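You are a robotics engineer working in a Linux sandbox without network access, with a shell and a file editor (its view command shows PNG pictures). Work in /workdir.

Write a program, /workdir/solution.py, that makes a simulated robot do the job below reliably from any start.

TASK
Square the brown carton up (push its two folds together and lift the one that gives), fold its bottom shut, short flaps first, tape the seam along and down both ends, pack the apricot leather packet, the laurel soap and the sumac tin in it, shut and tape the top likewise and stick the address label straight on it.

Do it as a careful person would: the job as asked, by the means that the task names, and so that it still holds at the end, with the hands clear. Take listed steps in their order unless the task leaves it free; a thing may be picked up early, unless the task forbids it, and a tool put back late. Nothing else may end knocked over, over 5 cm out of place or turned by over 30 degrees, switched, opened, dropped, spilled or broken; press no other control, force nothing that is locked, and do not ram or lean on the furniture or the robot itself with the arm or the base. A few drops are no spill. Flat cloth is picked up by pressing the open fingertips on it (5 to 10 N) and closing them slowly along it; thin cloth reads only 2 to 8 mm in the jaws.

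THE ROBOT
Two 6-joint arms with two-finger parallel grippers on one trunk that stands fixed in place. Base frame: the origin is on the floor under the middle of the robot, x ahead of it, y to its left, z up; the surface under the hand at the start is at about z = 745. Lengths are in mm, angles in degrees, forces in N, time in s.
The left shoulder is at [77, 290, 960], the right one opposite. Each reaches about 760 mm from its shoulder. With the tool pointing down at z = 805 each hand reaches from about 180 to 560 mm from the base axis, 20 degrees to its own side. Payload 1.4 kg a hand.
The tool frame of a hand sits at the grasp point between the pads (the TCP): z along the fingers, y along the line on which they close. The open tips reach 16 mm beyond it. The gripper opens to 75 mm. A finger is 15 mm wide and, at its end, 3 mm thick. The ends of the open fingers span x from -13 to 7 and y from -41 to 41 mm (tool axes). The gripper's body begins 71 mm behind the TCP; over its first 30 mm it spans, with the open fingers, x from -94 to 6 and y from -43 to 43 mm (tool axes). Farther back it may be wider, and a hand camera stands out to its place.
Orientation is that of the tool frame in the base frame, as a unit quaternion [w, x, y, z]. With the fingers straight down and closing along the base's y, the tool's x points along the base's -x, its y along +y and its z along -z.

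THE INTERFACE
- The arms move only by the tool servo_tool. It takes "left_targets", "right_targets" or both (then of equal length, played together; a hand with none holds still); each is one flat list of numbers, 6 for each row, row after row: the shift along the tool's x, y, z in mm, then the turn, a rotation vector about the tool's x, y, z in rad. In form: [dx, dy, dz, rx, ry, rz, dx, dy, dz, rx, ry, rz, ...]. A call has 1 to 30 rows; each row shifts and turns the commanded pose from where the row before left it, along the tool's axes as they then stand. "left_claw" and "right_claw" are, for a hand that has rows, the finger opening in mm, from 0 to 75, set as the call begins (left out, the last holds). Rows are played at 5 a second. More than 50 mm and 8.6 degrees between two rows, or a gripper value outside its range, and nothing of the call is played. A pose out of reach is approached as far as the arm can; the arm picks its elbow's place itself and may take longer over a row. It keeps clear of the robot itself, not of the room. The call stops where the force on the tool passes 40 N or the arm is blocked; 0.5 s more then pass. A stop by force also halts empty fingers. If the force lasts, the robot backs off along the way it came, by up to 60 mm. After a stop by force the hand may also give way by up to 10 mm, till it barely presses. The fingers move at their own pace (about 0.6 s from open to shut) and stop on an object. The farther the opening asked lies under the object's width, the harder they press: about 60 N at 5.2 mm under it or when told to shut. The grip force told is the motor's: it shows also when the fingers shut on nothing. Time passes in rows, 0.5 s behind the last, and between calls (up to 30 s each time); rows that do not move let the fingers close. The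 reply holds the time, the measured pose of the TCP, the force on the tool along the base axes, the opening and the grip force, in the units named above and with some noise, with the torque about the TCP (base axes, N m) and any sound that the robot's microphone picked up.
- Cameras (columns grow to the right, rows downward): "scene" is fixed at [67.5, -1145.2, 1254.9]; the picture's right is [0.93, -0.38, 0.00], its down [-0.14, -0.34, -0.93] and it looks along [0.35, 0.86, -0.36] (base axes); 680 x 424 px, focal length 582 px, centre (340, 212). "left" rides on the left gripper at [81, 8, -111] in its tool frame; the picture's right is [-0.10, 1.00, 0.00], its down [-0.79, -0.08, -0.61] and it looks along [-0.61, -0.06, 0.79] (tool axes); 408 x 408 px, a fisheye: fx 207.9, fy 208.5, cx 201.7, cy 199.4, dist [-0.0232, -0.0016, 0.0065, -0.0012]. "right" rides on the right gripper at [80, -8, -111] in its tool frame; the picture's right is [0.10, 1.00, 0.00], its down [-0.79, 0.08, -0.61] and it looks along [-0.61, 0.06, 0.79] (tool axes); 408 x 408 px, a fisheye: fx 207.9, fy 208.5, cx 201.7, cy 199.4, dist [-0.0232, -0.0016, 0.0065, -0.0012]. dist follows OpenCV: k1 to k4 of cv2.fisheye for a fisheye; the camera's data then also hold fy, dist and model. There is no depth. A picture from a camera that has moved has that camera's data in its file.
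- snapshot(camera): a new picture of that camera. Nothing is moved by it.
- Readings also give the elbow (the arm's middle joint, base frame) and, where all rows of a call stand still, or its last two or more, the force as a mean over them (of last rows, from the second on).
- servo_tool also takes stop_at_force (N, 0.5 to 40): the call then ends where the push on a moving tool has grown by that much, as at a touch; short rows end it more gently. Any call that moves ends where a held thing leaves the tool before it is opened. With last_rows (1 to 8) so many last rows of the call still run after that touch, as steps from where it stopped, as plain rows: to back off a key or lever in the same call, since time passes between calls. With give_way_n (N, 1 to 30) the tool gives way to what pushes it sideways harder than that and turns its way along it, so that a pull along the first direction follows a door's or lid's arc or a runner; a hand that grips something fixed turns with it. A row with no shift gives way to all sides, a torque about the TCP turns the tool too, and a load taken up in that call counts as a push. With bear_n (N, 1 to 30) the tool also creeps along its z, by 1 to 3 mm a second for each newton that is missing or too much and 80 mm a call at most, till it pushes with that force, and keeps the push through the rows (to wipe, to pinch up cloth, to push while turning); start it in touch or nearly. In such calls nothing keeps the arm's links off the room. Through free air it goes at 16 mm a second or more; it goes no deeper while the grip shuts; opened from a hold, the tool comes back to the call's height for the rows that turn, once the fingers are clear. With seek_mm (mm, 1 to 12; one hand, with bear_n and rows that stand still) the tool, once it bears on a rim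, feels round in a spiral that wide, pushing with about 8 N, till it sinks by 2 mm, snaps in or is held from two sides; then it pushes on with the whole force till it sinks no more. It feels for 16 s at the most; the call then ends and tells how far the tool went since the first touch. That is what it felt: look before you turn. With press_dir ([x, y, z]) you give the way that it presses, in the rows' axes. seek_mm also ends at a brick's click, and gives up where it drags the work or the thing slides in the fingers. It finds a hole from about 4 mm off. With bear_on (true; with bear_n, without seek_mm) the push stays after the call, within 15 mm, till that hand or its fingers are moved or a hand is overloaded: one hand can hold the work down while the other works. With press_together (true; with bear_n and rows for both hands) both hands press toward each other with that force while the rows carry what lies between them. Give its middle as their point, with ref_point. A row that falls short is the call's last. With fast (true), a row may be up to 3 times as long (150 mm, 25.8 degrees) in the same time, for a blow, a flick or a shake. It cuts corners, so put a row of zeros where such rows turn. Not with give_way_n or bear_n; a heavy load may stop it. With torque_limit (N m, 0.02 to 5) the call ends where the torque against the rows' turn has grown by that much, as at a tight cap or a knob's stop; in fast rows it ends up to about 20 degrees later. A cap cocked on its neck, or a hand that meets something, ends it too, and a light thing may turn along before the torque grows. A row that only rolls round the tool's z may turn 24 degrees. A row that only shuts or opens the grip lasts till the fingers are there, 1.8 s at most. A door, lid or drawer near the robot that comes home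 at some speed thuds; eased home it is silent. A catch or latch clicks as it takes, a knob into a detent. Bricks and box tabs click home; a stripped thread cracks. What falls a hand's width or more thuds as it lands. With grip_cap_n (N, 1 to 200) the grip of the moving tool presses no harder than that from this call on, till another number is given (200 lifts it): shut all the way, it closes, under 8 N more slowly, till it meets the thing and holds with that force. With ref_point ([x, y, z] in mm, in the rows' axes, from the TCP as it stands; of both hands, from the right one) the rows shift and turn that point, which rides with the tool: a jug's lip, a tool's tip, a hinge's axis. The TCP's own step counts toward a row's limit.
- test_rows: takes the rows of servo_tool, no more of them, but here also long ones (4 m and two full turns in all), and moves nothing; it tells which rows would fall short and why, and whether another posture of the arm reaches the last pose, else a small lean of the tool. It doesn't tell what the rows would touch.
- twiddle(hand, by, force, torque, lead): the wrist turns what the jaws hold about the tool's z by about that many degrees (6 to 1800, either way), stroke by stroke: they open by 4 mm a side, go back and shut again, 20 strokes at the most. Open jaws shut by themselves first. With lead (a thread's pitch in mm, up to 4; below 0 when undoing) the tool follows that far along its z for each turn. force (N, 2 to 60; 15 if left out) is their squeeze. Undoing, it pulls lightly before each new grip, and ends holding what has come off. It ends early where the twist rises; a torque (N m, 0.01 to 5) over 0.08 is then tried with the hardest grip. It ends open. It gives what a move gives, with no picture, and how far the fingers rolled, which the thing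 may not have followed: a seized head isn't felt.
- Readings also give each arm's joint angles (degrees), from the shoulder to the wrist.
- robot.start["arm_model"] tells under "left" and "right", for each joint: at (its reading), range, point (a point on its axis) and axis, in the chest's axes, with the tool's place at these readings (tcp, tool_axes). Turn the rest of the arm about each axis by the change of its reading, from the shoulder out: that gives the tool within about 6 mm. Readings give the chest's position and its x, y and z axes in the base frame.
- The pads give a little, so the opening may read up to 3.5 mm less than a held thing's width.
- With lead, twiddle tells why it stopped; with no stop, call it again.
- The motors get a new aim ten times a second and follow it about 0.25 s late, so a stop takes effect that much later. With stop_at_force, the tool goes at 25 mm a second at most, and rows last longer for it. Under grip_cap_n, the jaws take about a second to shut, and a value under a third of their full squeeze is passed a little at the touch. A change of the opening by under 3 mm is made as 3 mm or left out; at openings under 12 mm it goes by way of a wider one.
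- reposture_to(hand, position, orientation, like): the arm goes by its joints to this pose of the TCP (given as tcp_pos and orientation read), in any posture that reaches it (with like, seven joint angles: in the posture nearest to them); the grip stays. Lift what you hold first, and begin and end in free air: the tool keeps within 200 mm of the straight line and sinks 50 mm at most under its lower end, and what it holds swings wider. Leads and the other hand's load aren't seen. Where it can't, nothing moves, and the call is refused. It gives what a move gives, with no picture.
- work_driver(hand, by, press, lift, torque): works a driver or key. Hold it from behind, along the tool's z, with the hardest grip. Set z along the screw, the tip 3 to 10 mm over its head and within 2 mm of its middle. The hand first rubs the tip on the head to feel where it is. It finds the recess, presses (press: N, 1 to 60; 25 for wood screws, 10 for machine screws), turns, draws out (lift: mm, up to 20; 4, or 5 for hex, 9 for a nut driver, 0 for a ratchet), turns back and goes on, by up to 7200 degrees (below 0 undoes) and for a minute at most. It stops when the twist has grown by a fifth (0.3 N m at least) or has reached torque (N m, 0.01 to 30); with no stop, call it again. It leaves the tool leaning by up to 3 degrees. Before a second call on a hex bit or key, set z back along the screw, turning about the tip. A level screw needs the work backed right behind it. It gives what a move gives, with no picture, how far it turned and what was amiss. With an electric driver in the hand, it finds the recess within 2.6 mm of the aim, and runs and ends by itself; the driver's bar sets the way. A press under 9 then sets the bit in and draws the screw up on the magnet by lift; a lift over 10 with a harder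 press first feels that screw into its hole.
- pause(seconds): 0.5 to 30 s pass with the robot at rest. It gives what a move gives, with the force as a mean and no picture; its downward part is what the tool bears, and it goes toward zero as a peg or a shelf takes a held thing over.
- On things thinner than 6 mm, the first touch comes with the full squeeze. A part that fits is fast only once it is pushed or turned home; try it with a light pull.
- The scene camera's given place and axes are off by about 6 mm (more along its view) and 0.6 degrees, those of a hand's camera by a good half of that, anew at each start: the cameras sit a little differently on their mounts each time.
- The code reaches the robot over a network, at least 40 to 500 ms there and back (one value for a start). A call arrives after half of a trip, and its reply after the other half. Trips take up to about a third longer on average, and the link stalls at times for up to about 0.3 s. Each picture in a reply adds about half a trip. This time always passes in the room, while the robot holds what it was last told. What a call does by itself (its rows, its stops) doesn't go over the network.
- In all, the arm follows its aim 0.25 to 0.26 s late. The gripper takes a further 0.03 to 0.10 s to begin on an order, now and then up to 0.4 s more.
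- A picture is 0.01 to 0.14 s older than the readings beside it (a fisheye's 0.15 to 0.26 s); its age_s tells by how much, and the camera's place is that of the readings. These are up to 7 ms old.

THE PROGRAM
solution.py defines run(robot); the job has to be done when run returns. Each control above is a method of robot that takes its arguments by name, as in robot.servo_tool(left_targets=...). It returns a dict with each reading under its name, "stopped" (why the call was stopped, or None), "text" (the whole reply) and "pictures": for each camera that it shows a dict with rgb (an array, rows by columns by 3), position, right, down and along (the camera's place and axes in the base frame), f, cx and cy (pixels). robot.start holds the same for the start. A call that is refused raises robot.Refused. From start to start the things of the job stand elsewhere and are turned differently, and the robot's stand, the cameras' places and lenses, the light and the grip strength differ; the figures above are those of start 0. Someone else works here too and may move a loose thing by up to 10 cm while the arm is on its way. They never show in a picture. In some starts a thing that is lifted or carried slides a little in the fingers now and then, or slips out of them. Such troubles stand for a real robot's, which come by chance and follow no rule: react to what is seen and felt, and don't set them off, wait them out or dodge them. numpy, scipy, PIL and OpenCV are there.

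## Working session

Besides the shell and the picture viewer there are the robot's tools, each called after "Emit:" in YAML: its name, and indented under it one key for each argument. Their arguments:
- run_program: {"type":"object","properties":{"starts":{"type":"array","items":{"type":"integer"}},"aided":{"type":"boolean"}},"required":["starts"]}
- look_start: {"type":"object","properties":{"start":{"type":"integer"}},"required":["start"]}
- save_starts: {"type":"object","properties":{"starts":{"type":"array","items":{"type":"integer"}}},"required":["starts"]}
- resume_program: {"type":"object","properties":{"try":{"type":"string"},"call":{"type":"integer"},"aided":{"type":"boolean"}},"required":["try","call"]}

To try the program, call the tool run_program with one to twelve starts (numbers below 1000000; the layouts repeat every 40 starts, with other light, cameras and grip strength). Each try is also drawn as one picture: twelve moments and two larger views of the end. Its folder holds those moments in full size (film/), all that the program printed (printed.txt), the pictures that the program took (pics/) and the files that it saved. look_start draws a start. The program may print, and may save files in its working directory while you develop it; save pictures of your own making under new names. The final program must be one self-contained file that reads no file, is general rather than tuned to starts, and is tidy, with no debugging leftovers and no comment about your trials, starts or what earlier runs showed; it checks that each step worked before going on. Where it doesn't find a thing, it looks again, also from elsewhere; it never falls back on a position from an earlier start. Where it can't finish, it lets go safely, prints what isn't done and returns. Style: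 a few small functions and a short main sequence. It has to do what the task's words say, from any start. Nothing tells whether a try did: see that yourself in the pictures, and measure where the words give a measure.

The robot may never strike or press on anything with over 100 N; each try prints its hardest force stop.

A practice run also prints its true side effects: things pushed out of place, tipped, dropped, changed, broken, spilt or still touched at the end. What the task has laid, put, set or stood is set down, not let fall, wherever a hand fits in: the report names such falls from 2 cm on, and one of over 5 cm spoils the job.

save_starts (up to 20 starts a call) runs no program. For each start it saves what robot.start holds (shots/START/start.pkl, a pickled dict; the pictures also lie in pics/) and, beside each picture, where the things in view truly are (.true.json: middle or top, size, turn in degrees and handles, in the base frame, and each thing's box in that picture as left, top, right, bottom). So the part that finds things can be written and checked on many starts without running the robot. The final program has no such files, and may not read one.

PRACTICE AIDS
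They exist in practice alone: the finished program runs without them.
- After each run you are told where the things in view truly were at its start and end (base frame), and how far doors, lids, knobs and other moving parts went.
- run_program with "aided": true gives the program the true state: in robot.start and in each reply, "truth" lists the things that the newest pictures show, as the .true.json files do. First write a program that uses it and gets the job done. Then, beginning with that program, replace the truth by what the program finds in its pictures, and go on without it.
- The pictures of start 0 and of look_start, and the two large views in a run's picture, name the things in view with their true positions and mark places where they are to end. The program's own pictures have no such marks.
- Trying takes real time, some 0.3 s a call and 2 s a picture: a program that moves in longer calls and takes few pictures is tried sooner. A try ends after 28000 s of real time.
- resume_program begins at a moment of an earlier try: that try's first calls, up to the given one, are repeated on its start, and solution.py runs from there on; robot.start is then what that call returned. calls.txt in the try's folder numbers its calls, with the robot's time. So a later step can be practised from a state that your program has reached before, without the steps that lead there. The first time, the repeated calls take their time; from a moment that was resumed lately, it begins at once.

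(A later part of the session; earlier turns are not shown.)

```bash
cd /workdir && cat src/a_core.py
```

```text
"""Erects a flat carton, tapes its bottom, packs it, tapes its top and labels it."""
import contextlib
import functools
import itertools
import re

import cv2
import numpy as np
from scipy.optimize import least_squares
from scipy.spatial.transform import Rotation

SIDES = ("left", "right")
TABLE = 745.0
UP = np.array([0.0, 0.0, 1.0])
DOWN = np.diag([-1.0, 1.0, -1.0])
REST = [-12, 5, 95, 62, 90, 0]


class Trouble(Exception):
    """A step did not work."""


class Dropped(Trouble):
    """What a hand held has slipped out of it."""


# ---------------------------------------------------------------- geometry

def unit(v):
    v = np.asarray(v, float)
    return v / np.linalg.norm(v)


def turn(axis, degrees):
    return cv2.Rodrigues(unit(axis) * np.radians(degrees))[0]


def rx(degrees):
    return turn([1, 0, 0], degrees)


def ry(degrees):
    return turn([0, 1, 0], degrees)


def rz(degrees):
    return turn([0, 0, 1], degrees)


def pose(p=(0, 0, 0), R=np.eye(3)):
    T = np.eye(4)
    T[:3, :3], T[:3, 3] = R, p
    return T


def inv(T):
    return pose(-T[:3, :3].T @ T[:3, 3], T[:3, :3].T)


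def at(T, points):
    return np.asarray(points, float) @ T[:3, :3].T + T[:3, 3]


def shifted(T, by):
    return pose(T[:3, 3] + by, T[:3, :3])


def rotvec(R):
    return Rotation.from_matrix(R).as_rotvec()


def nudged(T, x):
    """T turned by x[:3] (degrees) and shifted by x[3:], both in its own axes."""
    return T @ pose(x[3:6], cv2.Rodrigues(np.radians(x[:3]))[0])


def blend(A, B, s):
    spin = cv2.Rodrigues(s * rotvec(A[:3, :3].T @ B[:3, :3]))[0]
    return pose(A[:3, 3] + s * (B[:3, 3] - A[:3, 3]), A[:3, :3] @ spin)


def gap(A, B):
    """Distance (mm) and angle (degrees) between two poses."""
    return np.linalg.norm(A[:3, 3] - B[:3, 3]), np.degrees(np.linalg.norm(rotvec(A[:3, :3].T @ B[:3, :3])))


def axes(z, x):
    """The rotation with this z axis, and its x axis as near to x as can be."""
    z = unit(z)
    x = unit(np.asarray(x, float) - z * np.dot(z, x))
    return np.column_stack([x, np.cross(z, x), z])


def heading(v):
    return np.degrees(np.arctan2(v[1], v[0]))


def wrap(degrees, period=360):
    return (degrees + period / 2) % period - period / 2


def block(T, *size):
    """An obstacle: the pose of its middle and its half sizes."""
    return T, np.array(size) / 2


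def hand(bearing, tilt, roll=0):
    """A hand that points down, is rolled, and is then tilted to point toward the bearing."""
    return rz(bearing) @ ry(-tilt) @ rz(roll) @ DOWN


def tilt_for(side, p):
    """How far a hand has to be tilted to reach a place near the table with some ease."""
    return np.interp(np.linalg.norm(p[:2] - [60, 300 if side == "left" else -300]), [440, 620], [5, 38])


def tip(p, R, x=-1.0, y=0.0):
    """The pose of a hand whose fingertips are at p."""
    return pose(np.asarray(p, float) - R @ [x, y, 16], R)


def back(T, distance):
    return T @ pose([0, 0, -distance])


def other(side):
    return SIDES[side == "left"]


# ---------------------------------------------------------------- arms

class Arm:
    """Kinematics of one arm, with the difference between its motors and its links."""

    JOINTS = [0, 1, 3, 4, 5, 6]
    FLEX = np.array([0, 0.055, 0.055, 0.27, 0.44, 0])  # degrees per N m
    PLAY = np.array([0, 0, 0, 0.09, 0.08, 0])
    LAG = np.array([0.12, 0.04, 0.02, 0.02, 0.04, 0.05])  # of the links behind the motors
    GIVE = np.degrees(1 / np.array([80, 80, 80, 10, 10, 10]))  # of the motors, in degrees per N m
    DRAG = np.array([0.12, 0.4, 0.25, 0.25, 0.25, 0.18])  # by how many degrees friction holds each joint back
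    FINGER = [(-1, 0, 10, 6), (-6, 1, -4, 10), (-10, 2, -22, 13), (-30, 3, -24, 11), (-15, 8, -46, 18),
              (-50, 4, -46, 15)]

    def __init__(self, start, side):
        model = start["arm_model"][side]
        self.side = side
        self.zero, self.range, self.point, self.axis = (
            np.array(model[key], float)[self.JOINTS] for key in ("at", "range", "point", "axis"))
        self.axis /= np.linalg.norm(self.axis, axis=1, keepdims=True)
        self.twist = np.zeros((6, 4, 4))
        self.twist[:, :3, :3] = np.cross(np.eye(3), self.axis[:, None])
        self.twist[:, :3, 3] = np.cross(self.point, self.axis)
        self.tool = pose(model["tcp"], axes(model["tool_axes"][2], model["tool_axes"][0]))
        self.chest = pose(start["chest position"], axes(start["chest axes"][2], start["chest axes"][0]))
        self.offset = np.zeros(6)
        self.mount = np.zeros(6)
        self.rise = 0.0
        self.tint = np.zeros(3)
        self.carry()
        self.reread(start)

    def carry(self, thing=None, weight=0.0, centre=(0, 0, 0), contact=(0, 0, 0), load=()):
        """Tells what the hand holds: its weight, and in the tool's axes its centre, pushing point and spheres."""
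        self.thing, self.weight, self.centre, self.contact, self.load = thing, weight, centre, contact, list(load)

    def chain(self, q):
        """The tool's pose, and a point and the direction of every joint's axis; q may hold many postures."""
        angles = np.radians(q - self.zero)[..., None, None]
        links = np.eye(4) + np.sin(angles) * self.twist + (1 - np.cos(angles)) * (self.twist @ self.twist)
        frames = [self.chest @ links[..., 0, :, :]]
        for i in range(1, 6):
            frames.append(frames[-1] @ links[..., i, :, :])
        frames = np.stack(frames, -3)
        points = (frames[..., :3, :3] @ self.point[..., None])[..., 0] + frames[..., :3, 3]
        return frames[..., 5, :, :] @ self.tool, points, (frames[..., :3, :3] @ self.axis[..., None])[..., 0]

    def balls(self, q):
        """Centres and radii of spheres that cover the hand, what it holds and the arm."""
        F, p, dirs = self.chain(np.atleast_2d(q))
        hand = [(81, 8 if self.side == "left" else -8, -111, 23), (20, 0, -118, 10), (45, 0, -116, 10)]
        hand += [(-44, 0, z, 32) for z in (-100, -130, -166)]
        hand += [(x, y, -72, 24) for x in (-18, -45, -73) for y in (-21, 21)]
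        hand += [(x, k * (self.width / 2 + y), z, r) for k in (-1, 1) for x, y, z, r in self.FINGER]
        hand = np.array(hand + self.load)
        centres = [hand[:, :3] @ F[:, :3, :3].transpose(0, 2, 1) + F[:, None, :3, 3], p[:, 4:5] + 10 * dirs[:, 4:5],
                   np.linspace(p[:, 3], p[:, 2], 7, axis=1), np.linspace(p[:, 2], p[:, 1], 6, axis=1)[:, :4]]
        return np.concatenate(centres, 1), np.r_[hand[:, 3], 36, 38, [35] * 6, [43] * 4]

    def hull(self, q):
        """Like balls, with the corners and motor housings that the servo keeps clear of the other arm."""
        (F, p, dirs), (centres, radii) = self.chain(np.atleast_2d(q)), self.balls(q)
        corners = np.array(list(itertools.product((-10, -85), (-35, 35), (-61, -97))))
        bow = np.cross(p[:, 3] - p[:, 2], dirs[:, 2]) / 4.5
        more = [corners @ F[:, :3, :3].transpose(0, 2, 1) + F[:, None, :3, 3], p[:, 3:4], (p[:, 3:4] + p[:, 4:5]) / 2,
                p[:, 4:5] + [[-28], [30]] * dirs[:, 4:5], np.linspace(p[:, 3], p[:, 2] + bow, 6, axis=1)[:, 1:],
                p[:, 2:3] + [[-20], [20]] * dirs[:, 2:3]]
        return np.concatenate([centres, *more], 1), np.r_[radii, [10] * 8, 54, 42, 43, 43, [47] * 5, 50, 50]

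    def fk(self, q):
        return self.chain(q)[0]

    def limits(self):
        return (self.range + self.offset[:, None] + [2.5, -2.5]).T

    def ik(self, T, q):
        """Joint angles for the pose, starting from q, and by how much they miss it."""
        low, high = self.limits()
        for _ in range(40):
            F, points, dirs = self.chain(q)
            miss = np.r_[T[:3, 3] - F[:3, 3], 200 * cv2.Rodrigues(T[:3, :3] @ F[:3, :3].T)[0].ravel()]
            if np.linalg.norm(miss) < 0.1:
                break
            J = np.vstack([np.cross(dirs, F[:3, 3] - points).T, 200 * dirs.T])
            step = np.degrees(np.linalg.solve(J.T @ J + 20 * np.eye(6), J.T @ miss))
            q, before = np.clip(q + step * min(1, 25 / np.abs(step).max()), low, high), q
            if np.abs(q - before).max() < 0.003:
                break
        return q, np.linalg.norm(miss)

    def reach(self, T):
        """Like ik, from the present posture or else from one of some usual ones."""
        best = self.ik(T, self.q)
        for roll in (0.0, 90.0, -90.0):
            if best[1] > 3:
                best = min(best, self.ik(T, np.array([20, 10, 90, 50, 90, roll])), key=lambda pair: pair[1])
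        return best

    def sag(self, q):
        """How far the links bend under their own weight, in degrees at each joint."""
        F, p, dirs = self.chain(q)
        centres = np.array([(p[1] + p[2]) / 2, (p[2] + p[3]) / 2, p[4], p[5], at(F, [-44, 0, -100])])
        weights = np.outer([1.5, 1.0, 0.45, 0.4, 0.6], -9.81e-3 * UP)
        torque = np.array([np.cross(centres[max(j - 1, 0):] - p[j], weights[max(j - 1, 0):]).sum(0) @ dirs[j]
                           for j in range(6)])
        return self.FLEX * torque + self.PLAY * np.tanh(torque / 0.08)

    def read(self, reply):
        w, x, y, z = reply[self.side + "_orientation"]
        self.told = pose(reply[self.side + "_tcp_pos"] + self.rise * UP, Rotation.from_quat([x, y, z, w]).as_matrix())
        self.motors = np.array(reply[self.side + "_joint angles"], float)[self.JOINTS]
        self.width = reply[self.side + "_grip_width"]

    def reread(self, reply):
        """Takes the measured pose as the commanded one, as the robot does after a stop."""
        self.read(reply)
        self.sent, self.aim, self.push, self.sense = self.told, self.motors, np.zeros(3), np.zeros(6)
        self.unsure = True
        self.rebase()

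    def lift(self, by):
        """Raises the frame in which true poses are told."""
        self.rise += by
        self.chest, self.told, self.sent = (shifted(T, by * UP) for T in (self.chest, self.told, self.sent))
        self.rebase()

    def rebase(self):
        self.q = self.links() + self.offset
        self.goal = self.true()

    def strain(self):
        """The torque that each motor gives beyond the arm's own weight and friction."""
        return (self.aim - self.motors - self.sense * self.DRAG) / self.GIVE

    def links(self):
        return self.motors + self.sag(self.motors) - self.FLEX * self.strain() - self.LAG * self.sense

    def true(self):
        """Where the tool really is."""
        return self.fk(self.links() + self.offset) @ inv(self.fk(self.motors)) @ self.told

    def bearing(self, p):
        """The direction in which a place lies from this arm's shoulder."""
        return heading(np.asarray(p)[:2] - self.point[0, :2])

    def aim_for(self, row):
        """The motors' aim for a row: the links' angles, the tool's push and the way each joint is turning."""
        q, push, sense = np.split(row, [6, 9])
        F, points, dirs = self.chain(q)
        torque = sum(np.cross(dirs, at(F, point) - points) @ force / 1000
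                     for point, force in ((self.contact, push), (self.centre, self.weight * UP)))
        return q - self.offset - self.sag(q) + torque * (self.GIVE + self.FLEX) + sense * (self.DRAG + self.LAG)

    def order(self, row):
        return self.fk(self.aim_for(row))

    def row(self):
        return np.r_[self.q, self.push, self.sense]


class Robot:
    """Moves the hands through true poses."""

    def __init__(self, robot):
        self.robot = robot
        self.arm = {side: Arm(robot.start, side) for side in SIDES}
        self.known, self.heard, self.tries = {"maybe": [], "packed": []}, "", 0
        self.room = {"table": [block(pose([600, 0, TABLE - 100]), 1000, 2000, 200)],
                     "trunk": [block(pose([0, 0, 785]), 330, 1000, 200)]}

    def spaces(self, points, without=()):
        """The distance of each point from the nearest thing in the room."""
        T, half = map(np.array, zip(*[b for name, parts in self.room.items() if name not in without for b in parts]))
        out = np.abs((points.reshape(-1, 3) - T[:, None, :3, 3]) @ T[:, :3, :3]) - half[:, None]
        apart = np.linalg.norm(np.maximum(out, 0), axis=-1) + np.minimum(out.max(-1), 0)
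        return apart.min(0).reshape(points.shape[:-1])

    def apart(self, side, q):
        """For each posture, the least room between this arm and the other."""
        (centres, radii), arm = self.arm[side].hull(q), self.arm[other(side)]
        others, widths = arm.hull(arm.q)
        return (np.linalg.norm(centres[:, :, None] - others[0], axis=-1) - radii[:, None] - widths).min((1, 2)) - 5

    def clearance(self, side, q, without=()):
        """For each posture, the least room between this arm and the things or the other arm."""
        centres, radii = self.arm[side].balls(q)
        room = (self.spaces(centres, without) - radii).min(1)
        return room if other(side) in without else np.minimum(room, self.apart(side, q))

    def ease(self, side, poses, without=()):
        """How well the hand gets through the poses: its least room in mm, less where joints near their limits."""
        arm, rows = self.arm[side], []
        for T in poses:
            q, miss = arm.ik(T, rows[-1]) if rows else arm.reach(T)
            if miss > 3:
                return -40 - miss
            rows.append(q)
        low, high = arm.limits()
        low[2] = 14
        return min(self.clearance(side, np.array(rows), without).min(), 3 * np.minimum(rows - low, high - rows).min())

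    def choose(self, side, ways, without=(), enough=20, least=0):
        """The first of the ways (lists of poses) that has room enough, else the one with the most."""
        best = (least, None)
        for way in ways:
            best = max(best, (self.ease(side, way, without), way), key=lambda pair: pair[0])
            if best[0] >= enough:
                break
        if best[1] is None:
            raise Trouble(f"the {side} hand has no room to work")
        return best[1]

    def route(self, side, end, margin):
        """Postures that lead the arm to the end posture, clear of everything."""
        arm, rng = self.arm[side], np.random.default_rng(0)
        s = np.linspace(0, 1, 41)
        ends = self.clearance(side, np.array([arm.q, end])) - 1
        need = np.minimum(margin, np.minimum(ends[0] + 60 * s, ends[1] + 60 * (1 - s)))
        waves = np.sin(np.outer(s, [1, 2, 3]) * np.pi)
        best, bends, (low, high) = (np.inf, None, None), np.zeros((3, 6)), arm.limits()
        low[1:3] = np.min([[-22, 30], arm.q[1:3], end[1:3]], axis=0)
        spare = np.minimum(3 * waves[:, :1], 1) * (3 + arm.weight * np.array([0, 0, 0, 2, 2, 1]))
        for n in range(1500):
            trial = bends + min(n, 1) * rng.normal(0, rng.choice([2, 6, 16]), (3, 6)) / [[1], [2], [3]]
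            way = np.clip(np.linspace(arm.q, end, 41) + waves @ trial, low + spare, high - spare)
            lack = np.maximum(need - self.clearance(side, way), 0)
            cost = lack.sum() + 0.3 * np.linalg.norm(np.diff(way, axis=0), axis=1).sum()
            if cost < best[0]:
                best, bends = (cost, lack.max(), way), trial
            if best[1] < 1 or best[1] < 5 and n > 200:
                break
        if best[1] > margin / 2:
            raise Trouble(f"the {side} hand finds no free way to {arm.fk(end)[:3, 3].round()}")
        count = int(np.abs(np.diff(best[2], axis=0)).max() * 40 / 7) + 2
        return [np.array([np.interp(t, s, joint) for joint in best[2].T]) for t in np.linspace(0, 1, count)[1:]]

    def go(self, side, to, claw=None, hold=0):
        """Brings one hand through free air to a pose or a posture."""
        if claw is not None and abs(claw - self.arm[side].width) > 3:
            self.grip(side, claw, 3)
        for margin in (22, 30, 38):
            way = self.route(side, self.posture(side, to), margin)
            if self.play({side: way + way[-1:] * hold}, {}):
                return self.resync(side)
        raise Trouble(f"the {side} hand was stopped on its way")

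    def resync(self, side):
        """Rows are relative, so a stop or a clipped row leaves an offset; this names the hand's pose outright."""
        arm = self.arm[side]
        if arm.unsure or gap(arm.true(), arm.goal)[0] > 4.5 + 2 * arm.weight:
            x, y, z, w = Rotation.from_matrix(arm.sent[:3, :3]).as_quat()
            with contextlib.suppress(self.robot.Refused):
                arm.read(self.robot.reposture_to(hand=side, position=(arm.sent[:3, 3] - arm.rise * UP).tolist(),
                                                 orientation=[w, x, y, z], like=np.insert(arm.aim, 2, 0).tolist()))
                arm.unsure = False

    def meet(self, left, right, claws=(None, None)):
        """Brings both hands to their poses, one after the other; the right one makes way first if it has to."""
        if self.apart("left", np.linspace(self.arm["left"].q, self.posture("left", left), 9)[1:]).min() < 30:
            self.go("right", REST)
        self.go("left", left, claws[0])
        self.go("right", right, claws[1])

    def move(self, left=None, right=None, speed=150, spin=38, hold=0, **options):
        """Moves along straight lines through the poses; tells whether it got to the end."""
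        ways = {s: w if isinstance(w, list) else [w] for s, w in zip(SIDES, (left, right)) if w is not None}
        now = {s: self.arm[s].goal for s in ways}
        rows = {s: [] for s in ways}
        for i in range(max(map(len, ways.values()))):
            to = {s: w[min(i, len(w) - 1)] for s, w in ways.items()}
            n = int(np.ceil(max(5 * max(np.divide(gap(now[s], to[s]), (speed, spin))) for s in ways) - 0.01)) or 1
            for s in ways:
                rows[s] += [blend(now[s], to[s], (k + 1) / n) for k in range(n)]
            now = to
        slack = 80 if "stop_at_force" in options else 12
        return self.play({s: self.solve(s, r + r[-1:] * hold, slack) for s, r in rows.items()}, options)

    def solve(self, side, poses, slack):
        arm, rows = self.arm[side], []
        q = arm.q
        for T in poses:
            q, miss = arm.ik(T, q)
            if miss > slack:
                raise Trouble(f"the {side} hand cannot reach {T[:3, 3].round()}")
            rows.append(q)
        return rows

    def swing(self, left=None, right=None, hold=0, **options):
        """Moves through free air by the joints, to poses or to joint angles."""
        ends = {s: self.posture(s, w) for s, w in zip(SIDES, (left, right)) if w is not None}
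        n = int(max(np.abs(q - self.arm[s].q).max() for s, q in ends.items()) / 8) + 1
        return self.play({s: list(np.linspace(self.arm[s].q, q, n + 1)[1:]) + [q] * hold for s, q in ends.items()},
                         options)

    def posture(self, side, T):
        q, miss = self.arm[side].reach(T) if np.ndim(T) == 2 else (np.array(T, float), 0)
        if miss > 3:
            raise Trouble(f"the {side} hand cannot reach {T[:3, 3].round()}")
        return q

    def play(self, rows, options):
        """Sends rows of joint angles, split into steps and calls that the servo accepts."""
        steps = {s: [] for s in rows}
        last = {s: (self.arm[s].row(), self.arm[s].sent) for s in rows}
        for s, angles in rows.items():
            arm = self.arm[s]
            pushes = np.linspace(arm.push, options.pop(s + "_push", arm.push), len(angles) + 1)
            senses = [arm.sense]
            for step in np.diff([arm.q, *angles], axis=0):
                senses.append(np.clip(senses[-1] + step / 0.12, -1, 1))
            rows[s] = np.hstack([angles, pushes[1:], senses[1:]])
        for row in zip(*rows.values()):
            ends = {s: (r, self.arm[s].order(r)) for s, r in zip(rows, row)}
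            n = int(max(max(np.divide(gap(last[s][1], ends[s][1]), (46, 8))) for s in rows)) + 1
            for s in rows:
                between = np.linspace(last[s][0], ends[s][0], n + 1)[1:-1]
                steps[s] += [(r, self.arm[s].order(r)) for r in between] + [ends[s]]
            last = ends
        count = len(next(iter(steps.values())))
        return all(self.send({s: steps[s][first:first + 30] for s in rows}, options) for first in range(0, count, 30))

    def send(self, steps, options):
        call = dict(options)
        for side, part in steps.items():
            poses = [self.arm[side].sent] + [T for _, T in part]
            call[side + "_targets"] = [float(v) for A, B in zip(poses, poses[1:]) for D in [inv(A) @ B]
                                       for v in (*D[:3, 3], *rotvec(D[:3, :3]))]
        reply = self.robot.servo_tool(**call)
        self.heard += " ".join(re.findall(r"heard:.*", reply["text"]))
        short = re.findall(r"(\w+) hand out of reach[^\n]*?\(row (\d+):[^\n]*?short by ([\d.]+) mm", reply["text"])
        for side, arm in self.arm.items():
            arm.read(reply)
            if reply["stopped"]:
                arm.reread(reply)
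            elif side in steps:
                k = int(short[0][1]) - 1 if short else len(steps[side]) - 1
                before = steps[side][k - 1] if k else (arm.row(), arm.sent)
                row, T = steps[side][k]
                lost = sum(float(mm) for hand, _, mm in short if hand == side) / (gap(before[1], T)[0] + 1e-6)
                row, arm.sent = row + min(lost, 1) * (before[0] - row), blend(T, before[1], min(lost, 1))
                arm.q, arm.push, arm.sense = np.split(row, [6, 9])
                arm.goal, arm.aim = arm.fk(arm.q), arm.aim_for(row)
        for side in re.findall(r"(left|right) hand\): the held thing left", reply["stopped"] or ""):
            self.arm[side].carry()
            raise Dropped(f"what the {side} hand held has slipped out")
        if reply["stopped"] and "stop_at_force" not in options:
            raise Trouble("a hand has met something")
        return not (reply["stopped"] or short)

    def grip(self, side, width, rows=4, **options):
        self.move(**{side: self.arm[side].goal, side + "_claw": float(width)}, hold=rows - 1, **options)
        return self.arm[side].width

    def settle(self, side, T, within=1.5):
        """Moves to the pose in free air and makes up for the joints' friction."""
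        arm = self.arm[side]
        self.move(**{side: T})
        for _ in range(2):
            off, tilt = gap(arm.true(), T)
            if off > within or tilt > 1:
                self.move(**{side: arm.goal @ inv(arm.true()) @ T})

    def look(self, name):
        picture = self.robot.snapshot(camera=name)["pictures"][name]
        return View(picture, self.arm.get(name), self.arm.values())


# ---------------------------------------------------------------- cameras

class View:
    """A picture with its camera; a hand's camera follows the arm's calibration."""

    def __init__(self, picture, arm, arms):
        self.rgb = np.ascontiguousarray(picture["rgb"])
        self.f = np.array([picture["f"], picture.get("fy", picture["f"])])
        self.c = np.array([picture["cx"], picture["cy"]])
        self.k = np.r_[picture["dist"][::-1], 1] if picture.get("model") == "fisheye" else None
        self.T = pose(picture["position"], axes(picture["along"], picture["right"]))
        self.arm, self.balls = arm, [a.balls(a.links() + a.offset) for a in arms if a is not arm]
        self.covered = []
        if arm:
            self.q, self.opening = arm.links(), arm.width
            self.on_tool = inv(arm.fk(arm.motors)) @ shifted(self.T, arm.rise * UP)
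            self.place()

    def place(self):
        self.hand = self.arm.fk(self.q + self.arm.offset)
        self.T = nudged(self.hand @ self.on_tool, self.arm.mount)

    def pixels(self, points):
        X = (np.asarray(points, float) - self.T[:3, 3]) @ self.T[:3, :3]
        if self.k is None:
            return X[..., :2] / np.maximum(X[..., 2:], 1e-3) * self.f + self.c
        r = np.linalg.norm(X[..., :2], axis=-1, keepdims=True) + 1e-9
        angle = np.minimum(np.arctan2(r, X[..., 2:]), 1.5)
        return X[..., :2] / r * angle * np.polyval(self.k, angle ** 2) * self.f + self.c

    def bearings(self, uv):
        """Unit rays in the camera's own axes."""
        m = (np.asarray(uv, float) - self.c) / self.f
        r = np.linalg.norm(m, axis=-1, keepdims=True) + 1e-9
        angle = np.arctan(r) if self.k is None else r
        for _ in range(0 if self.k is None else 5):
            angle = r / np.polyval(self.k, angle ** 2)
        return np.concatenate([m / r * np.sin(angle), np.cos(angle)], -1)

    def clear(self):
        """1 where the picture shows the room rather than the hand or the lens's rim."""
        mask = cv2.fillPoly(np.ones(self.rgb.shape[:2], np.uint8), self.covered, 0)
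        for centres, radii in self.balls:
            far = np.linalg.norm(centres[0] - self.T[:3, 3], axis=1)
            for uv, r in zip(self.pixels(centres[0]), 1.1 * self.f[0] * radii / far):
                cv2.circle(mask, np.clip(uv, -999, 1999).astype(int).tolist(), int(r) + 1, 0, -1)
        if self.arm:
            rows, cols = np.indices(mask.shape)
            mask[np.hypot(cols - self.c[0], rows - self.c[1]) > 212] = 0
            y = self.opening / 2
            parts = [[(x, s * w, z) for x, z, thick in ((9, 18, 6), (-15, 18, 6), (10, -66, 34), (-96, -66, 30))
                      for w in (y - 3, y + thick)] for s in (-1, 1)]
            parts.append([(x, w, z) for x in (12, -96) for w in (-48, 48) for z in (-60, -100)])
            parts.append([(x, w, z) for x in (-6, -80) for w in (-34, 34) for z in (-90, -200)])
            for corners in map(np.array, parts):
                cloud = np.linspace(corners[:, None], corners[None], 5).reshape(-1, 3)
                cv2.fillConvexPoly(mask, cv2.convexHull(self.pixels(at(self.hand, cloud)).astype(np.int32)), 0)
        return mask


# ---------------------------------------------------------------- calibration

def matched_rays(views):
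    """Features seen in two views: the views' indices and the ray in each."""
    sift, found = cv2.SIFT_create(contrastThreshold=0.012, enable_precise_upscale=True), []
    for view in views:
        mask = cv2.erode(view.clear(), np.ones((9, 9), np.uint8))
        keys, d = sift.detectAndCompute(cv2.cvtColor(view.rgb, cv2.COLOR_RGB2GRAY), mask)
        small = np.array([key.size < 9 for key in keys])
        found.append((view.bearings([key.pt for key in keys])[small], np.sqrt(d / d.sum(1, keepdims=True))[small]))
    out = []
    for i, (a, da) in enumerate(found):
        for j, (b, db) in enumerate(found[:i]):
            dist = np.sqrt(np.maximum(2 - 2 * da @ db.T, 0))
            k, two = dist.argmin(1), np.partition(dist, 1, axis=1)[:, :2]
            normal = np.cross(unit(views[j].T[:3, 3] - views[i].T[:3, 3]), a @ views[i].T[:3, :3].T)
            good = (two[:, 0] < 0.75 * two[:, 1]) & (dist.argmin(0)[k] == np.arange(len(k)))
            good &= np.abs((normal * (b[k] @ views[j].T[:3, :3].T)).sum(1)) < 0.25
            out += [(i, j, a[m], b[k[m]]) for m in np.flatnonzero(good)]
    return [np.array(column) for column in zip(*out)]


def calibrate(arms, views):
    """Fits the joints' offsets and the cameras' mounts so that the views agree with each other."""
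    i, j, a, b = matched_rays(views)
    spread = np.tile([0.6, 0.3, 0.4, 1.5, 1.5, 4, 0.3, 0.3, 0.3, 3, 3, 6], 2)

    def misfit(x):
        for arm, values in zip(arms, (x * spread).reshape(2, 2, 6)):
            arm.offset, arm.mount = values
        for view in views:
            view.place()
        T = np.array([view.T for view in views])
        ra, rb = np.einsum("nij,nj->ni", T[i, :3, :3], a), np.einsum("nij,nj->ni", T[j, :3, :3], b)
        na, nb = (np.cross(T[j, :3, 3] - T[i, :3, 3], r) for r in (ra, rb))
        return 208 * (na * rb).sum(1) / np.sqrt((na ** 2).sum(1) + (nb ** 2).sum(1))

    x = np.zeros(24)
    for scale in (12, 6, 3, 2, 1, 1, 0.6, 0.6, 0.6):
        r = misfit(x)
        J = np.column_stack([(misfit(x + 1e-3 * e) - r) / 1e-3 for e in np.eye(24)])
        step = np.zeros(24)
        for _ in range(6):
            w = 1 / (1 + ((r + J @ step) / scale) ** 2) / (3 * scale) ** 2
            step = -np.linalg.solve(J.T * w @ J + np.eye(24), J.T * w @ r + x)
        x += step
    agreeing = np.count_nonzero(np.abs(misfit(x)) < 1)
    for arm in arms:
        arm.rebase()
    return agreeing
```

```bash
cd /workdir && cat src/h_tape.py src/e_carton.py
```

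```text
# ---------------------------------------------------------------- taping

ROLLER = np.array([103, -59, 34.0])
GUN_BALLS = [(0, 0, 34, 56), (103, -59, 22, 13), (103, -59, 46, 13), (70, -35, 12, 22), (70, -35, 45, 20),
             *[(x, -27.5, 32, 20) for x in (-90, -120, -150, -172)]]
HOLD = 22
GUN_GRIP = tip([-72, -27.5, 12], ry(-40) @ DOWN)
CROSSWISE = (-80, -90, -70, -100)  # half way round, as far as the wrist can turn the gun in one go
TOP_GRIPS = [tip([x, -27.5, 12], ry(lean) @ rz(about) @ DOWN) for x, lean, about in (
    (-78, 0, 180), (-78, -10, 180), (-78, 10, 180), (-78, -30, 0), (-86, -20, 0), (-72, -40, 0), (-96, -10, 0))]


def hold_gun(bot, held):
    """Notes how the gun lies in the right hand."""
    bot.known["held"] = held
    balls = [(*at(held, ball[:3]), ball[3]) for ball in GUN_BALLS]
    bot.arm["right"].carry("gun", 4.0, at(held, [-10, -10, 30]), at(held, ROLLER), balls)


def rolling(bot, x, z, angle):
    """The right hand's pose with the gun's roller at this place over the seam and its nose down by the angle."""
    return bot.known["box"] @ pose([x, 0, z], ry(angle) @ rx(90)) @ pose(-ROLLER) @ inv(bot.known["held"])


def handle_rim(view):
    """The outline of the gun's red handle, whose end fills the middle of the right camera's picture."""
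    red = cv2.morphologyEx(np.uint8(shades(view)[..., 0] > 0.4), cv2.MORPH_OPEN, np.ones((5, 5)))
    rims = [rim for rim in cv2.findContours(red, cv2.RETR_EXTERNAL, cv2.CHAIN_APPROX_NONE)[0] if len(rim) > 250]
    if not rims or view.opening < 15:
        raise Trouble("the tape gun is not in the hand")
    return max(rims, key=cv2.contourArea)


def check_gun(bot):
    """Measures how far the gun has turned (degrees) and slid (mm) in the fingers; returns the picture too.

    The outline of the handle's end tells a small slip finely; after a large one the whole handle's outline is used.
    """
    def slid(angle, along, across=0):
        return pose(R=ry(angle)) @ held @ pose([along, 0, across])

    def end_misfit(x):
        end = view.pixels(at(view.hand @ slid(*x - 1), points))
        return [cv2.pointPolygonTest(rim, uv, True) for uv in end.tolist()]

    def handle_misfit(x):
        handle = view.pixels(at(view.hand @ slid(*x), np.vstack([points, points + [105, 0, 0]])))
        hull = cv2.convexHull(np.float32(handle))
        off = np.array([cv2.pointPolygonTest(hull, uv, True) for uv in rim[::12, 0].tolist() if uv[1] > 2])
        return np.log(9 + off ** 2).mean() + np.abs(x).sum() / 100

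    view, (held, points), x = bot.look("right"), bot.known["gripped"], np.ones(2)
    rim = handle_rim(view)
    view.covered = [cv2.convexHull(rim)]
    for scale in (20, 2):
        x = least_squares(end_misfit, x, loss="cauchy", f_scale=scale, diff_step=0.05).x
    slip = x - 1
    if slip[0] < -4 or np.abs(slip).max() > 18:
        slip = min(itertools.product(range(-24, 25, 3), range(-15, 16, 5), range(-39, 10, 3)), key=handle_misfit)
    dbg("slid", x - 1, slip)
    hold_gun(bot, slid(*slip))
    return np.abs(x - 1), view


def grip_gun(bot, grip):
    bot.go("right", shifted(grip, 60 * UP), 50)
    bot.settle("right", shifted(grip, 35 * UP))
    bot.move(right=grip, speed=50, hold=2)
    if not 17 < bot.grip("right", 0, 7) < 27:
        raise Trouble("the tape gun's handle is not between the fingers")


def lay_gun(bot, G):
    """Lowers the gun to this place and lets go of it."""
    down = G @ inv(bot.known["held"])
    bot.move(right=shifted(down, 15 * UP), speed=50, hold=2)
    bot.move(right=shifted(down, 2 * UP), speed=20, hold=1)
    bot.arm["right"].carry()
    note(bot, "gun", G)
    bot.move(right=down, hold=3)
    bot.grip("right", 50)
    bot.move(right=shifted(down, 70 * UP), speed=80)


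def gun_ease(bot, G):
    """How well the hand can take the gun up for work while the carton stands at either of its places."""
    bot.room["places"] = [part for B in PLACES.values() for part in panels(B, [90, 90, 50, 50], [0] * 4)]
    ease = bot.ease("right", [shifted(G @ GUN_GRIP, z * UP) for z in (70, 0)], ("gun", "gun tray", "table", "left"))
    del bot.room["places"]
    return ease


def gun_room(bot, G):
    """How far the gun at G keeps from the other things."""
    balls = np.array(GUN_BALLS)
    return (bot.spaces(at(G, balls[:, :3]), ("gun", "gun tray", "table", "trunk")) - balls[:, 3]).min()


def gun_places(bot, angles):
    """Places on the tray where the gun can lie at one of the angles; those with more room come first."""
    def room(T):
        inside = half - np.abs(at(inv(tray) @ T, body[:, :3])[:, :2]) - body[:, 3:]
        return min(inside.min(), gun_room(bot, T), T[1, 3] - bot.known["edge"] - 10)

    tray, half, body = bot.known["gun tray"], np.divide(TRAYS["gun tray"][3], 2), np.array(GUN_BALLS[:5])
    for angle in angles:
        places = [pose(at(tray, [x, y, 0]), rz(angle)) for x in range(-110, 111, 10) for y in range(-70, 71, 10)]
        yield from (T for T in sorted(places, key=room)[:-9:-1] if room(T) > 7)


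def shift_gun(bot, places):
    """Takes the lying gun from above, and lays it down at the first of the places that the hand gets it to."""
    def ways():
        for to in places:
            swing = [shifted(blend(G, to, s), 80 * UP) for s in np.linspace(0, 1, 7)]
            if min(gun_room(bot, T) for T in swing) > 5:
                yield from ([T @ grip for T in (swing[0], G, *swing, to)] for grip in TOP_GRIPS)

    G = bot.known["gun"]
    _, grip, *swing, end = bot.choose("right", ways(), ("gun", "gun tray", "table"), enough=15)
    dbg('grip', (inv(G) @ grip)[:3, 3], (inv(G) @ grip)[0, :3], bot.ease('right', [grip, *swing, end], ('gun', 'gun tray', 'table')))
    grip_gun(bot, grip)
    hold_gun(bot, inv(grip) @ G)
    bot.known["rack"] = end @ inv(grip) @ G
    del bot.room["gun"]
    bot.move(right=swing, speed=60, spin=25)
    snap(bot, "turned")
    lay_gun(bot, bot.known["rack"])
    return see(bot, "right", "gun")


def rack_gun(bot):
    """Looks at the gun, and turns it on its tray if the hand could not take it up for work as it lies."""
    bot.go("left", REST)
    bot.grip("right", 50)
    G = see(bot, "right", "gun")
    if "held" not in bot.known:
        bot.known["gun home"] = bot.known["rack"] = G
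    if abs(heading(G[:3, 0])) > 120:
        G = shift_gun(bot, gun_places(bot, CROSSWISE))
    if gun_ease(bot, G) < 0 or abs(heading(G[:3, 0])) > 60:
        shift_gun(bot, (T for T in gun_places(bot, (0, 10, -10, 20, -20, 30)) if gun_ease(bot, T) > 20))


def lift_gun(bot):
    rack_gun(bot)
    G = bot.known["gun"]
    grip_gun(bot, G @ GUN_GRIP)
    view = bot.look("right")
    eye, held = inv(G) @ view.T, inv(view.hand) @ G
    rays = view.bearings(handle_rim(view)[::6, 0]) @ eye[:3, :3].T
    bot.known["gripped"] = held, rays * (-182 - eye[0, 3]) / rays[:, :1] + eye[:3, 3]
    hold_gun(bot, held)
    del bot.room["gun"]
    bot.move(right=shifted(G @ GUN_GRIP, 90 * UP), speed=60)
    bot.go("right", shifted(rolling(bot, 60, 50, 50), -170 * bot.known["box"][:3, 1]), hold=2)


def take_gun(bot):
    """Takes the gun by its handle and stands it up; takes it anew if it turns in the fingers."""
    for n in range(5):
        try:
            lift_gun(bot)
            if (check_gun(bot)[0] < [2 + n, 3.5 + n]).all():
                return
            put_gun(bot)
        except Dropped as trouble:
            print(trouble)
            note(bot, "gun", pose(at(bot.arm["right"].true(), bot.known["held"][:3, 3]), bot.known["gun"][:3, :3]))
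    raise Trouble("the tape gun keeps slipping in the fingers")


def put_gun(bot):
    """Lays the gun back on its tray."""
    if bot.arm["right"].thing == "gun":
        bot.go("right", shifted(bot.known["rack"] @ inv(bot.known["held"]), 70 * UP), hold=2)
        with contextlib.suppress(Trouble):
            check_gun(bot)
        lay_gun(bot, bot.known["rack"])


def return_gun(bot):
    """Sees to it that the gun lies as it was found."""
    if "held" not in bot.known:
        return
    home = bot.known["gun home"]
    bot.grip("right", 50)
    G = see(bot, "right", "gun")
    for _ in range(4):
        far, askew = gap(G, home)
        if far < 20 and askew < 12:
            return
        G = shift_gun(bot, gun_places(bot, CROSSWISE) if askew > 130 else [home])
    raise Trouble("the tape gun does not get back to its place")


def hold_down(bot, x, bearing, tilt, steps):
    """Presses on the top with the left hand's open fingertips, one on each long flap."""
    def on(z):
        return tip(at(B, [x, 0, z]), B[:3, :3] @ hand(bearing, tilt), x=4)

    B = bot.known["box"]
    bot.go("left", on(steps[0][0] + 25), 75)
    bot.arm["left"].carry(contact=(4, 0, 16))
    for z, force in steps:
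        bot.move(left=on(z), left_push=-force * UP, speed=30, hold=1)
    note_box(bot, B, SHUT)


def lift_off(bot):
    left, B = bot.arm["left"], bot.known["box"]
    bot.move(left=left.goal, left_push=0 * UP, hold=1)
    bot.move(left=[shifted(left.goal, B[:3, :3] @ by) for by in ([-10, 10, 14], [-20, 140, 35])], speed=80)
    left.carry()


def roll(bot, x, z, angle, along=0, up=0, tries=1):
    """Leads the roller to a place over the seam with this push, and tells where it got to."""
    B, left, right, off = bot.known["box"], bot.arm["left"], bot.arm["right"], np.zeros(3)
    brace = dict(left=left.goal, left_push=B[:3, :3] @ [-0.4 * along, 0, -HOLD]) if left.push.any() else {}
    for _ in range(tries):
        aim = shifted(rolling(bot, x, z, angle), B[:3, :3] @ [-off[0], bot.known["aside"], -off[2]])
        if not bot.move(right=aim, right_push=B[:3, :3] @ [along, 0, up], speed=30, spin=15, hold=2, **brace):
            raise Trouble("the tape gun is stuck")
        got = at(inv(B) @ right.true(), right.contact)
        bot.known["aside"] = np.clip(bot.known["aside"] - 0.7 * got[1], -25, 25)
        off = (got - [x, 0, z]) * [along == 0, 0, up == 0] * 0.8
        dbg(bot.robot.n, np.array([x, z, angle]), got, right.felt() @ B[:3, :3])
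    return got


def lay_tape(bot, where, way):
    """Presses the roller along the way, and again harder unless the tape is heard to come off its roll."""
    bot.heard = ""
    for harder in (1, 1.4):
        for x, z, angle, along, up in way:
            got = roll(bot, x, z, angle, harder * along, harder * up, 2 if up == 0 else 1)
            if np.abs(got - [x, 0, z]).max() > 22:
                raise Trouble(f"the roller has lost {where}")
        if "rip" in bot.heard:
            return
    raise Trouble(f"no tape is laid on {where}")


def see_seam(bot):
    """Measures the carton from the hand that holds the gun, so that the arm's errors drop out."""
    def model(x):
        return panels(moved(B, x), SHUT, bot.known["lower"], bot.known["corner"])

    B = bot.known["box"]
    x, quality = fit([check_gun(bot)[1]], model, (7, 7, 1.5, 5))
    if quality < 0.3:
        raise Trouble("the seam is not to be seen")
    note_box(bot, moved(B, x), SHUT)


def steepest(bot):
    """The steepest angle of the gun on the far wall at which the elbow is not stretched nor the wrist at its limit."""
    arm = bot.arm["right"]
    for angle in (78, 77, 76):
        q, miss = arm.ik(rolling(bot, 124, 4, angle), arm.q)
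        if miss < 1 and q[2] > 38 and q[3] < arm.limits()[1][3] - 8:
            return angle
    return 75


def tape_far_end(bot):
    hold_down(bot, 3 * bot.tries - 65, -41, 38, ((100, 0), (86, 5), (74, 9), (63, 13), (60, HOLD)))
    bot.go("right", rolling(bot, 160, 10, 66), hold=3)
    see_seam(bot)
    roll(bot, 138, 4, 73, tries=2)
    dbg("steep", steepest(bot))
    end = roll(bot, 126, 4, 75, -2, tries=2)[0]
    way = [(end - 3, z, angle, -5.5, 0) for z, angle in ((4, steepest(bot)), (26, 73), (46, 68))]
    lay_tape(bot, "the far end", way)
    snap(bot, "far")
    roll(bot, end, 52, 65, -1)
    roll(bot, end + 2, 76, 64)
    return end - 11.5


def tape_seam(bot, edge):
    for x in np.arange(edge - 12, edge - 40, -9):
        roll(bot, x, 80, 65, tries=2)
        top = roll(bot, x, 71, 65, up=-2)[2]
        if top > 62:
            break
    lay_tape(bot, "the top", [(x, top, 65, -1, -7), (x - 28, top, 66, -1.5, -9)])
    lift_off(bot)
    check_gun(bot)
    lay_tape(bot, "the top", [(x, top, angle, -0.5, -7.5) for x, angle in ((40, 52), (-30, 48), (-101, 47))])
    return top - 11.5


def tape_near_end(bot, top):
    hold_down(bot, 35, -70, 45, ((63, 0), (60, HOLD)))
    roll(bot, -108, top + 12, 46, up=-2)
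    below = top - 13 - 2 * bot.tries
    for x in (-130, -140, -150):
        roll(bot, x, top + 10, 45)
        if roll(bot, x, below, 44)[2] < top:
            break
    end = roll(bot, -127, below, 44, 1.5, tries=2)[0]
    way = [(end + 2, z, angle, 5.5, 0) for z, angle in ((below, 44), (top - 30, 43), (top - 46, 43))]
    lay_tape(bot, "the near end", way)
    return end


def cut_tape(bot, end, top):
    """Tips the blade onto the tape; if that does not part it, it parts as the gun is drawn away."""
    bot.heard = ""
    for out, angle in ((-2, 49), (0, 55), (4, 62), (8, 68)):
        if "snap" not in bot.heard:
            roll(bot, end - out, top - 44, angle, 4)
    snap(bot, "cut")
    roll(bot, end - 18, top - 40, 55)
    roll(bot, end - 18, top + 50, 50)
    roll(bot, end - 8, top + 95, 44)
    lift_off(bot)


def tape_down_end(bot, end):
    """Looks at the far (1) or the near (-1) wall, and tells over how many mm of it the tape shows."""
    (B, *shape), R = box_state(bot), hand(-100, 55, -35) if end > 0 else hand(-70, 45)
    ways = ([B @ pose([end * out, 160, 150] - R @ [81, 0, -111], R)] for out in (204, 180, 160))
    bot.meet(bot.choose("left", ways, ("right",), enough=30)[0], REST)
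    views = [bot.look("left")]
    edge = locate(views, B, faces(np.eye(4), *shape), (4, 4, 1, 2))[0] @ pose([end * 113.6, 0, 59], ry(90))
    yellow = plan_view(views, edge, range(1, 56, 2), (-8, 0, 8, -50, -42, 42, 50))[..., 1]
    dbg("end", end, (100 * (yellow[:, :3].mean(1) - yellow[:, 3:].mean(1))).round().astype(int).tolist())
    return 2 * np.count_nonzero(yellow[:, :3].mean(1) - yellow[:, 3:].mean(1) > 0.12)


def tape(bot):
    """Rolls one strip up the far wall, along the seam and down the near wall, cuts it, and looks at it."""
    if not bot.known.get("rolled"):
        centre_box(bot)
        take_gun(bot)
        doubt(bot)
        bot.known["aside"] = 0
        top = tape_seam(bot, tape_far_end(bot))
        cut_tape(bot, tape_near_end(bot, top), top)
        bot.known["rolled"] = True
    put_gun(bot)
    views = see_box(bot, favour=0.035)
    ends = [tape_down_end(bot, end) for end in (1, -1)]
    bot.known["rolled"] = False
    seam = [plan_view([view], bot.known["box"] @ pose([0, 0, 59]), range(-100, 101, 5), (-6, 0, 6)) for view in views]
    covered = colours(np.array(seam))["orange"].max((0, 2))
    dbg("seam", covered.round(1), bot.known["upper"])
    if covered.mean() < 0.9 or bot.known["upper"][2:].min() < 80:
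        raise Trouble("the tape does not hold the seam")
    if min(ends) < 30:
        raise Trouble("the tape does not run down both ends")


# ---------------------------------------------------------------- the carton's shape

# The carton's frame lies in its middle: x along the long walls, z toward the end that is worked on.
WALLS = ("far", "near", "left", "right")
BOARD = 3.6
SHUT = [90] * 4
FINGERS = np.array([(x, k * y, z) for z in np.linspace(16, -58, 16) for k in (-1, 1)
                    for thick in [np.interp(z, [-58, -30, -10, 16], [22, 15, 5, 3])]
                    for x, y in ((5, 0), (z - 22, 0), (5, thick), (z - 22, min(thick, 6)), (max(z - 22, -25), thick))])


def wall(B, name, corner=90.0):
    """A frame in the middle of a wall's inner face, with y outward; corner is the angle between the walls."""
    half = B @ pose(R=rz(180 * (name in ("near", "right"))))
    if name in ("left", "right"):
        return half @ pose(rz(corner) @ [75, 0, 0])
    return half @ pose([110, 0, 0], rz(corner - 180))


def flap(B, name, angle, corner=90.0, end=1):
    """A frame on a flap's outer face at its hinge, with y outward and z along the flap; 90 degrees is shut."""
    hinge = 55.5 if name in ("left", "right") else 52
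    return wall(B, name, corner) @ pose(R=ry(90 - 90 * end)) @ pose([0, 0, hinge], rx(angle)) @ pose([0, BOARD, 0])


def panels(B, upper, lower, corner=90.0):
    """The four walls and the eight flaps, at these angles, as blocks."""
    sizes = (150, 150, 220, 220)
    parts = [block(wall(B, name, corner) @ pose([0, BOARD / 2, 0]), size + 4, BOARD, 111 if size > 200 else 104)
             for name, size in zip(WALLS, sizes)]
    return parts + [block(flap(B, name, angle, corner, end) @ pose([0, -BOARD / 2, 37.5]), size - 6, BOARD, 75)
                    for end, angles in ((1, upper), (-1, lower)) for name, size, angle in zip(WALLS, sizes, angles)]


def faces(B, upper, lower, corner):
    """The carton as it looks: a taped end shows no seam between its long flaps, but the tape's edges."""
    parts = panels(B, upper, lower, corner)
    for k, end, angles in ((6, 1, upper), (10, -1, lower)):
        if list(angles) == SHUT:
            lid = B @ pose(R=ry(90 - 90 * end)) @ pose([0, 0, 55.5 + BOARD / 2])
            parts[k:k + 2] = block(lid, 214, 150, BOARD), block(lid, 226, 48, BOARD)
    return parts


def tube(C, corner):
    """The frame of a carton that lies on its front wall, whose frame is C."""
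    return C @ pose([0, 0, BOARD], rx(90)) @ pose(rz(corner) @ [75, 0, 0])


def touching(F, R, radius, along=0.0, finger=0, opening=0.0):
    """The pose in which one finger (or both, when shut) rests on the flap F with its tip this far from the hinge."""
    points = (FINGERS[finger * FINGERS[:, 1] >= 0] - [-1, 0, 16]) @ (F[:3, :3].T @ R).T
    return tip(at(F, [along, -points[points[:, 2] + radius < 77, 1].min(), radius]), R, y=finger * opening / 2)
```

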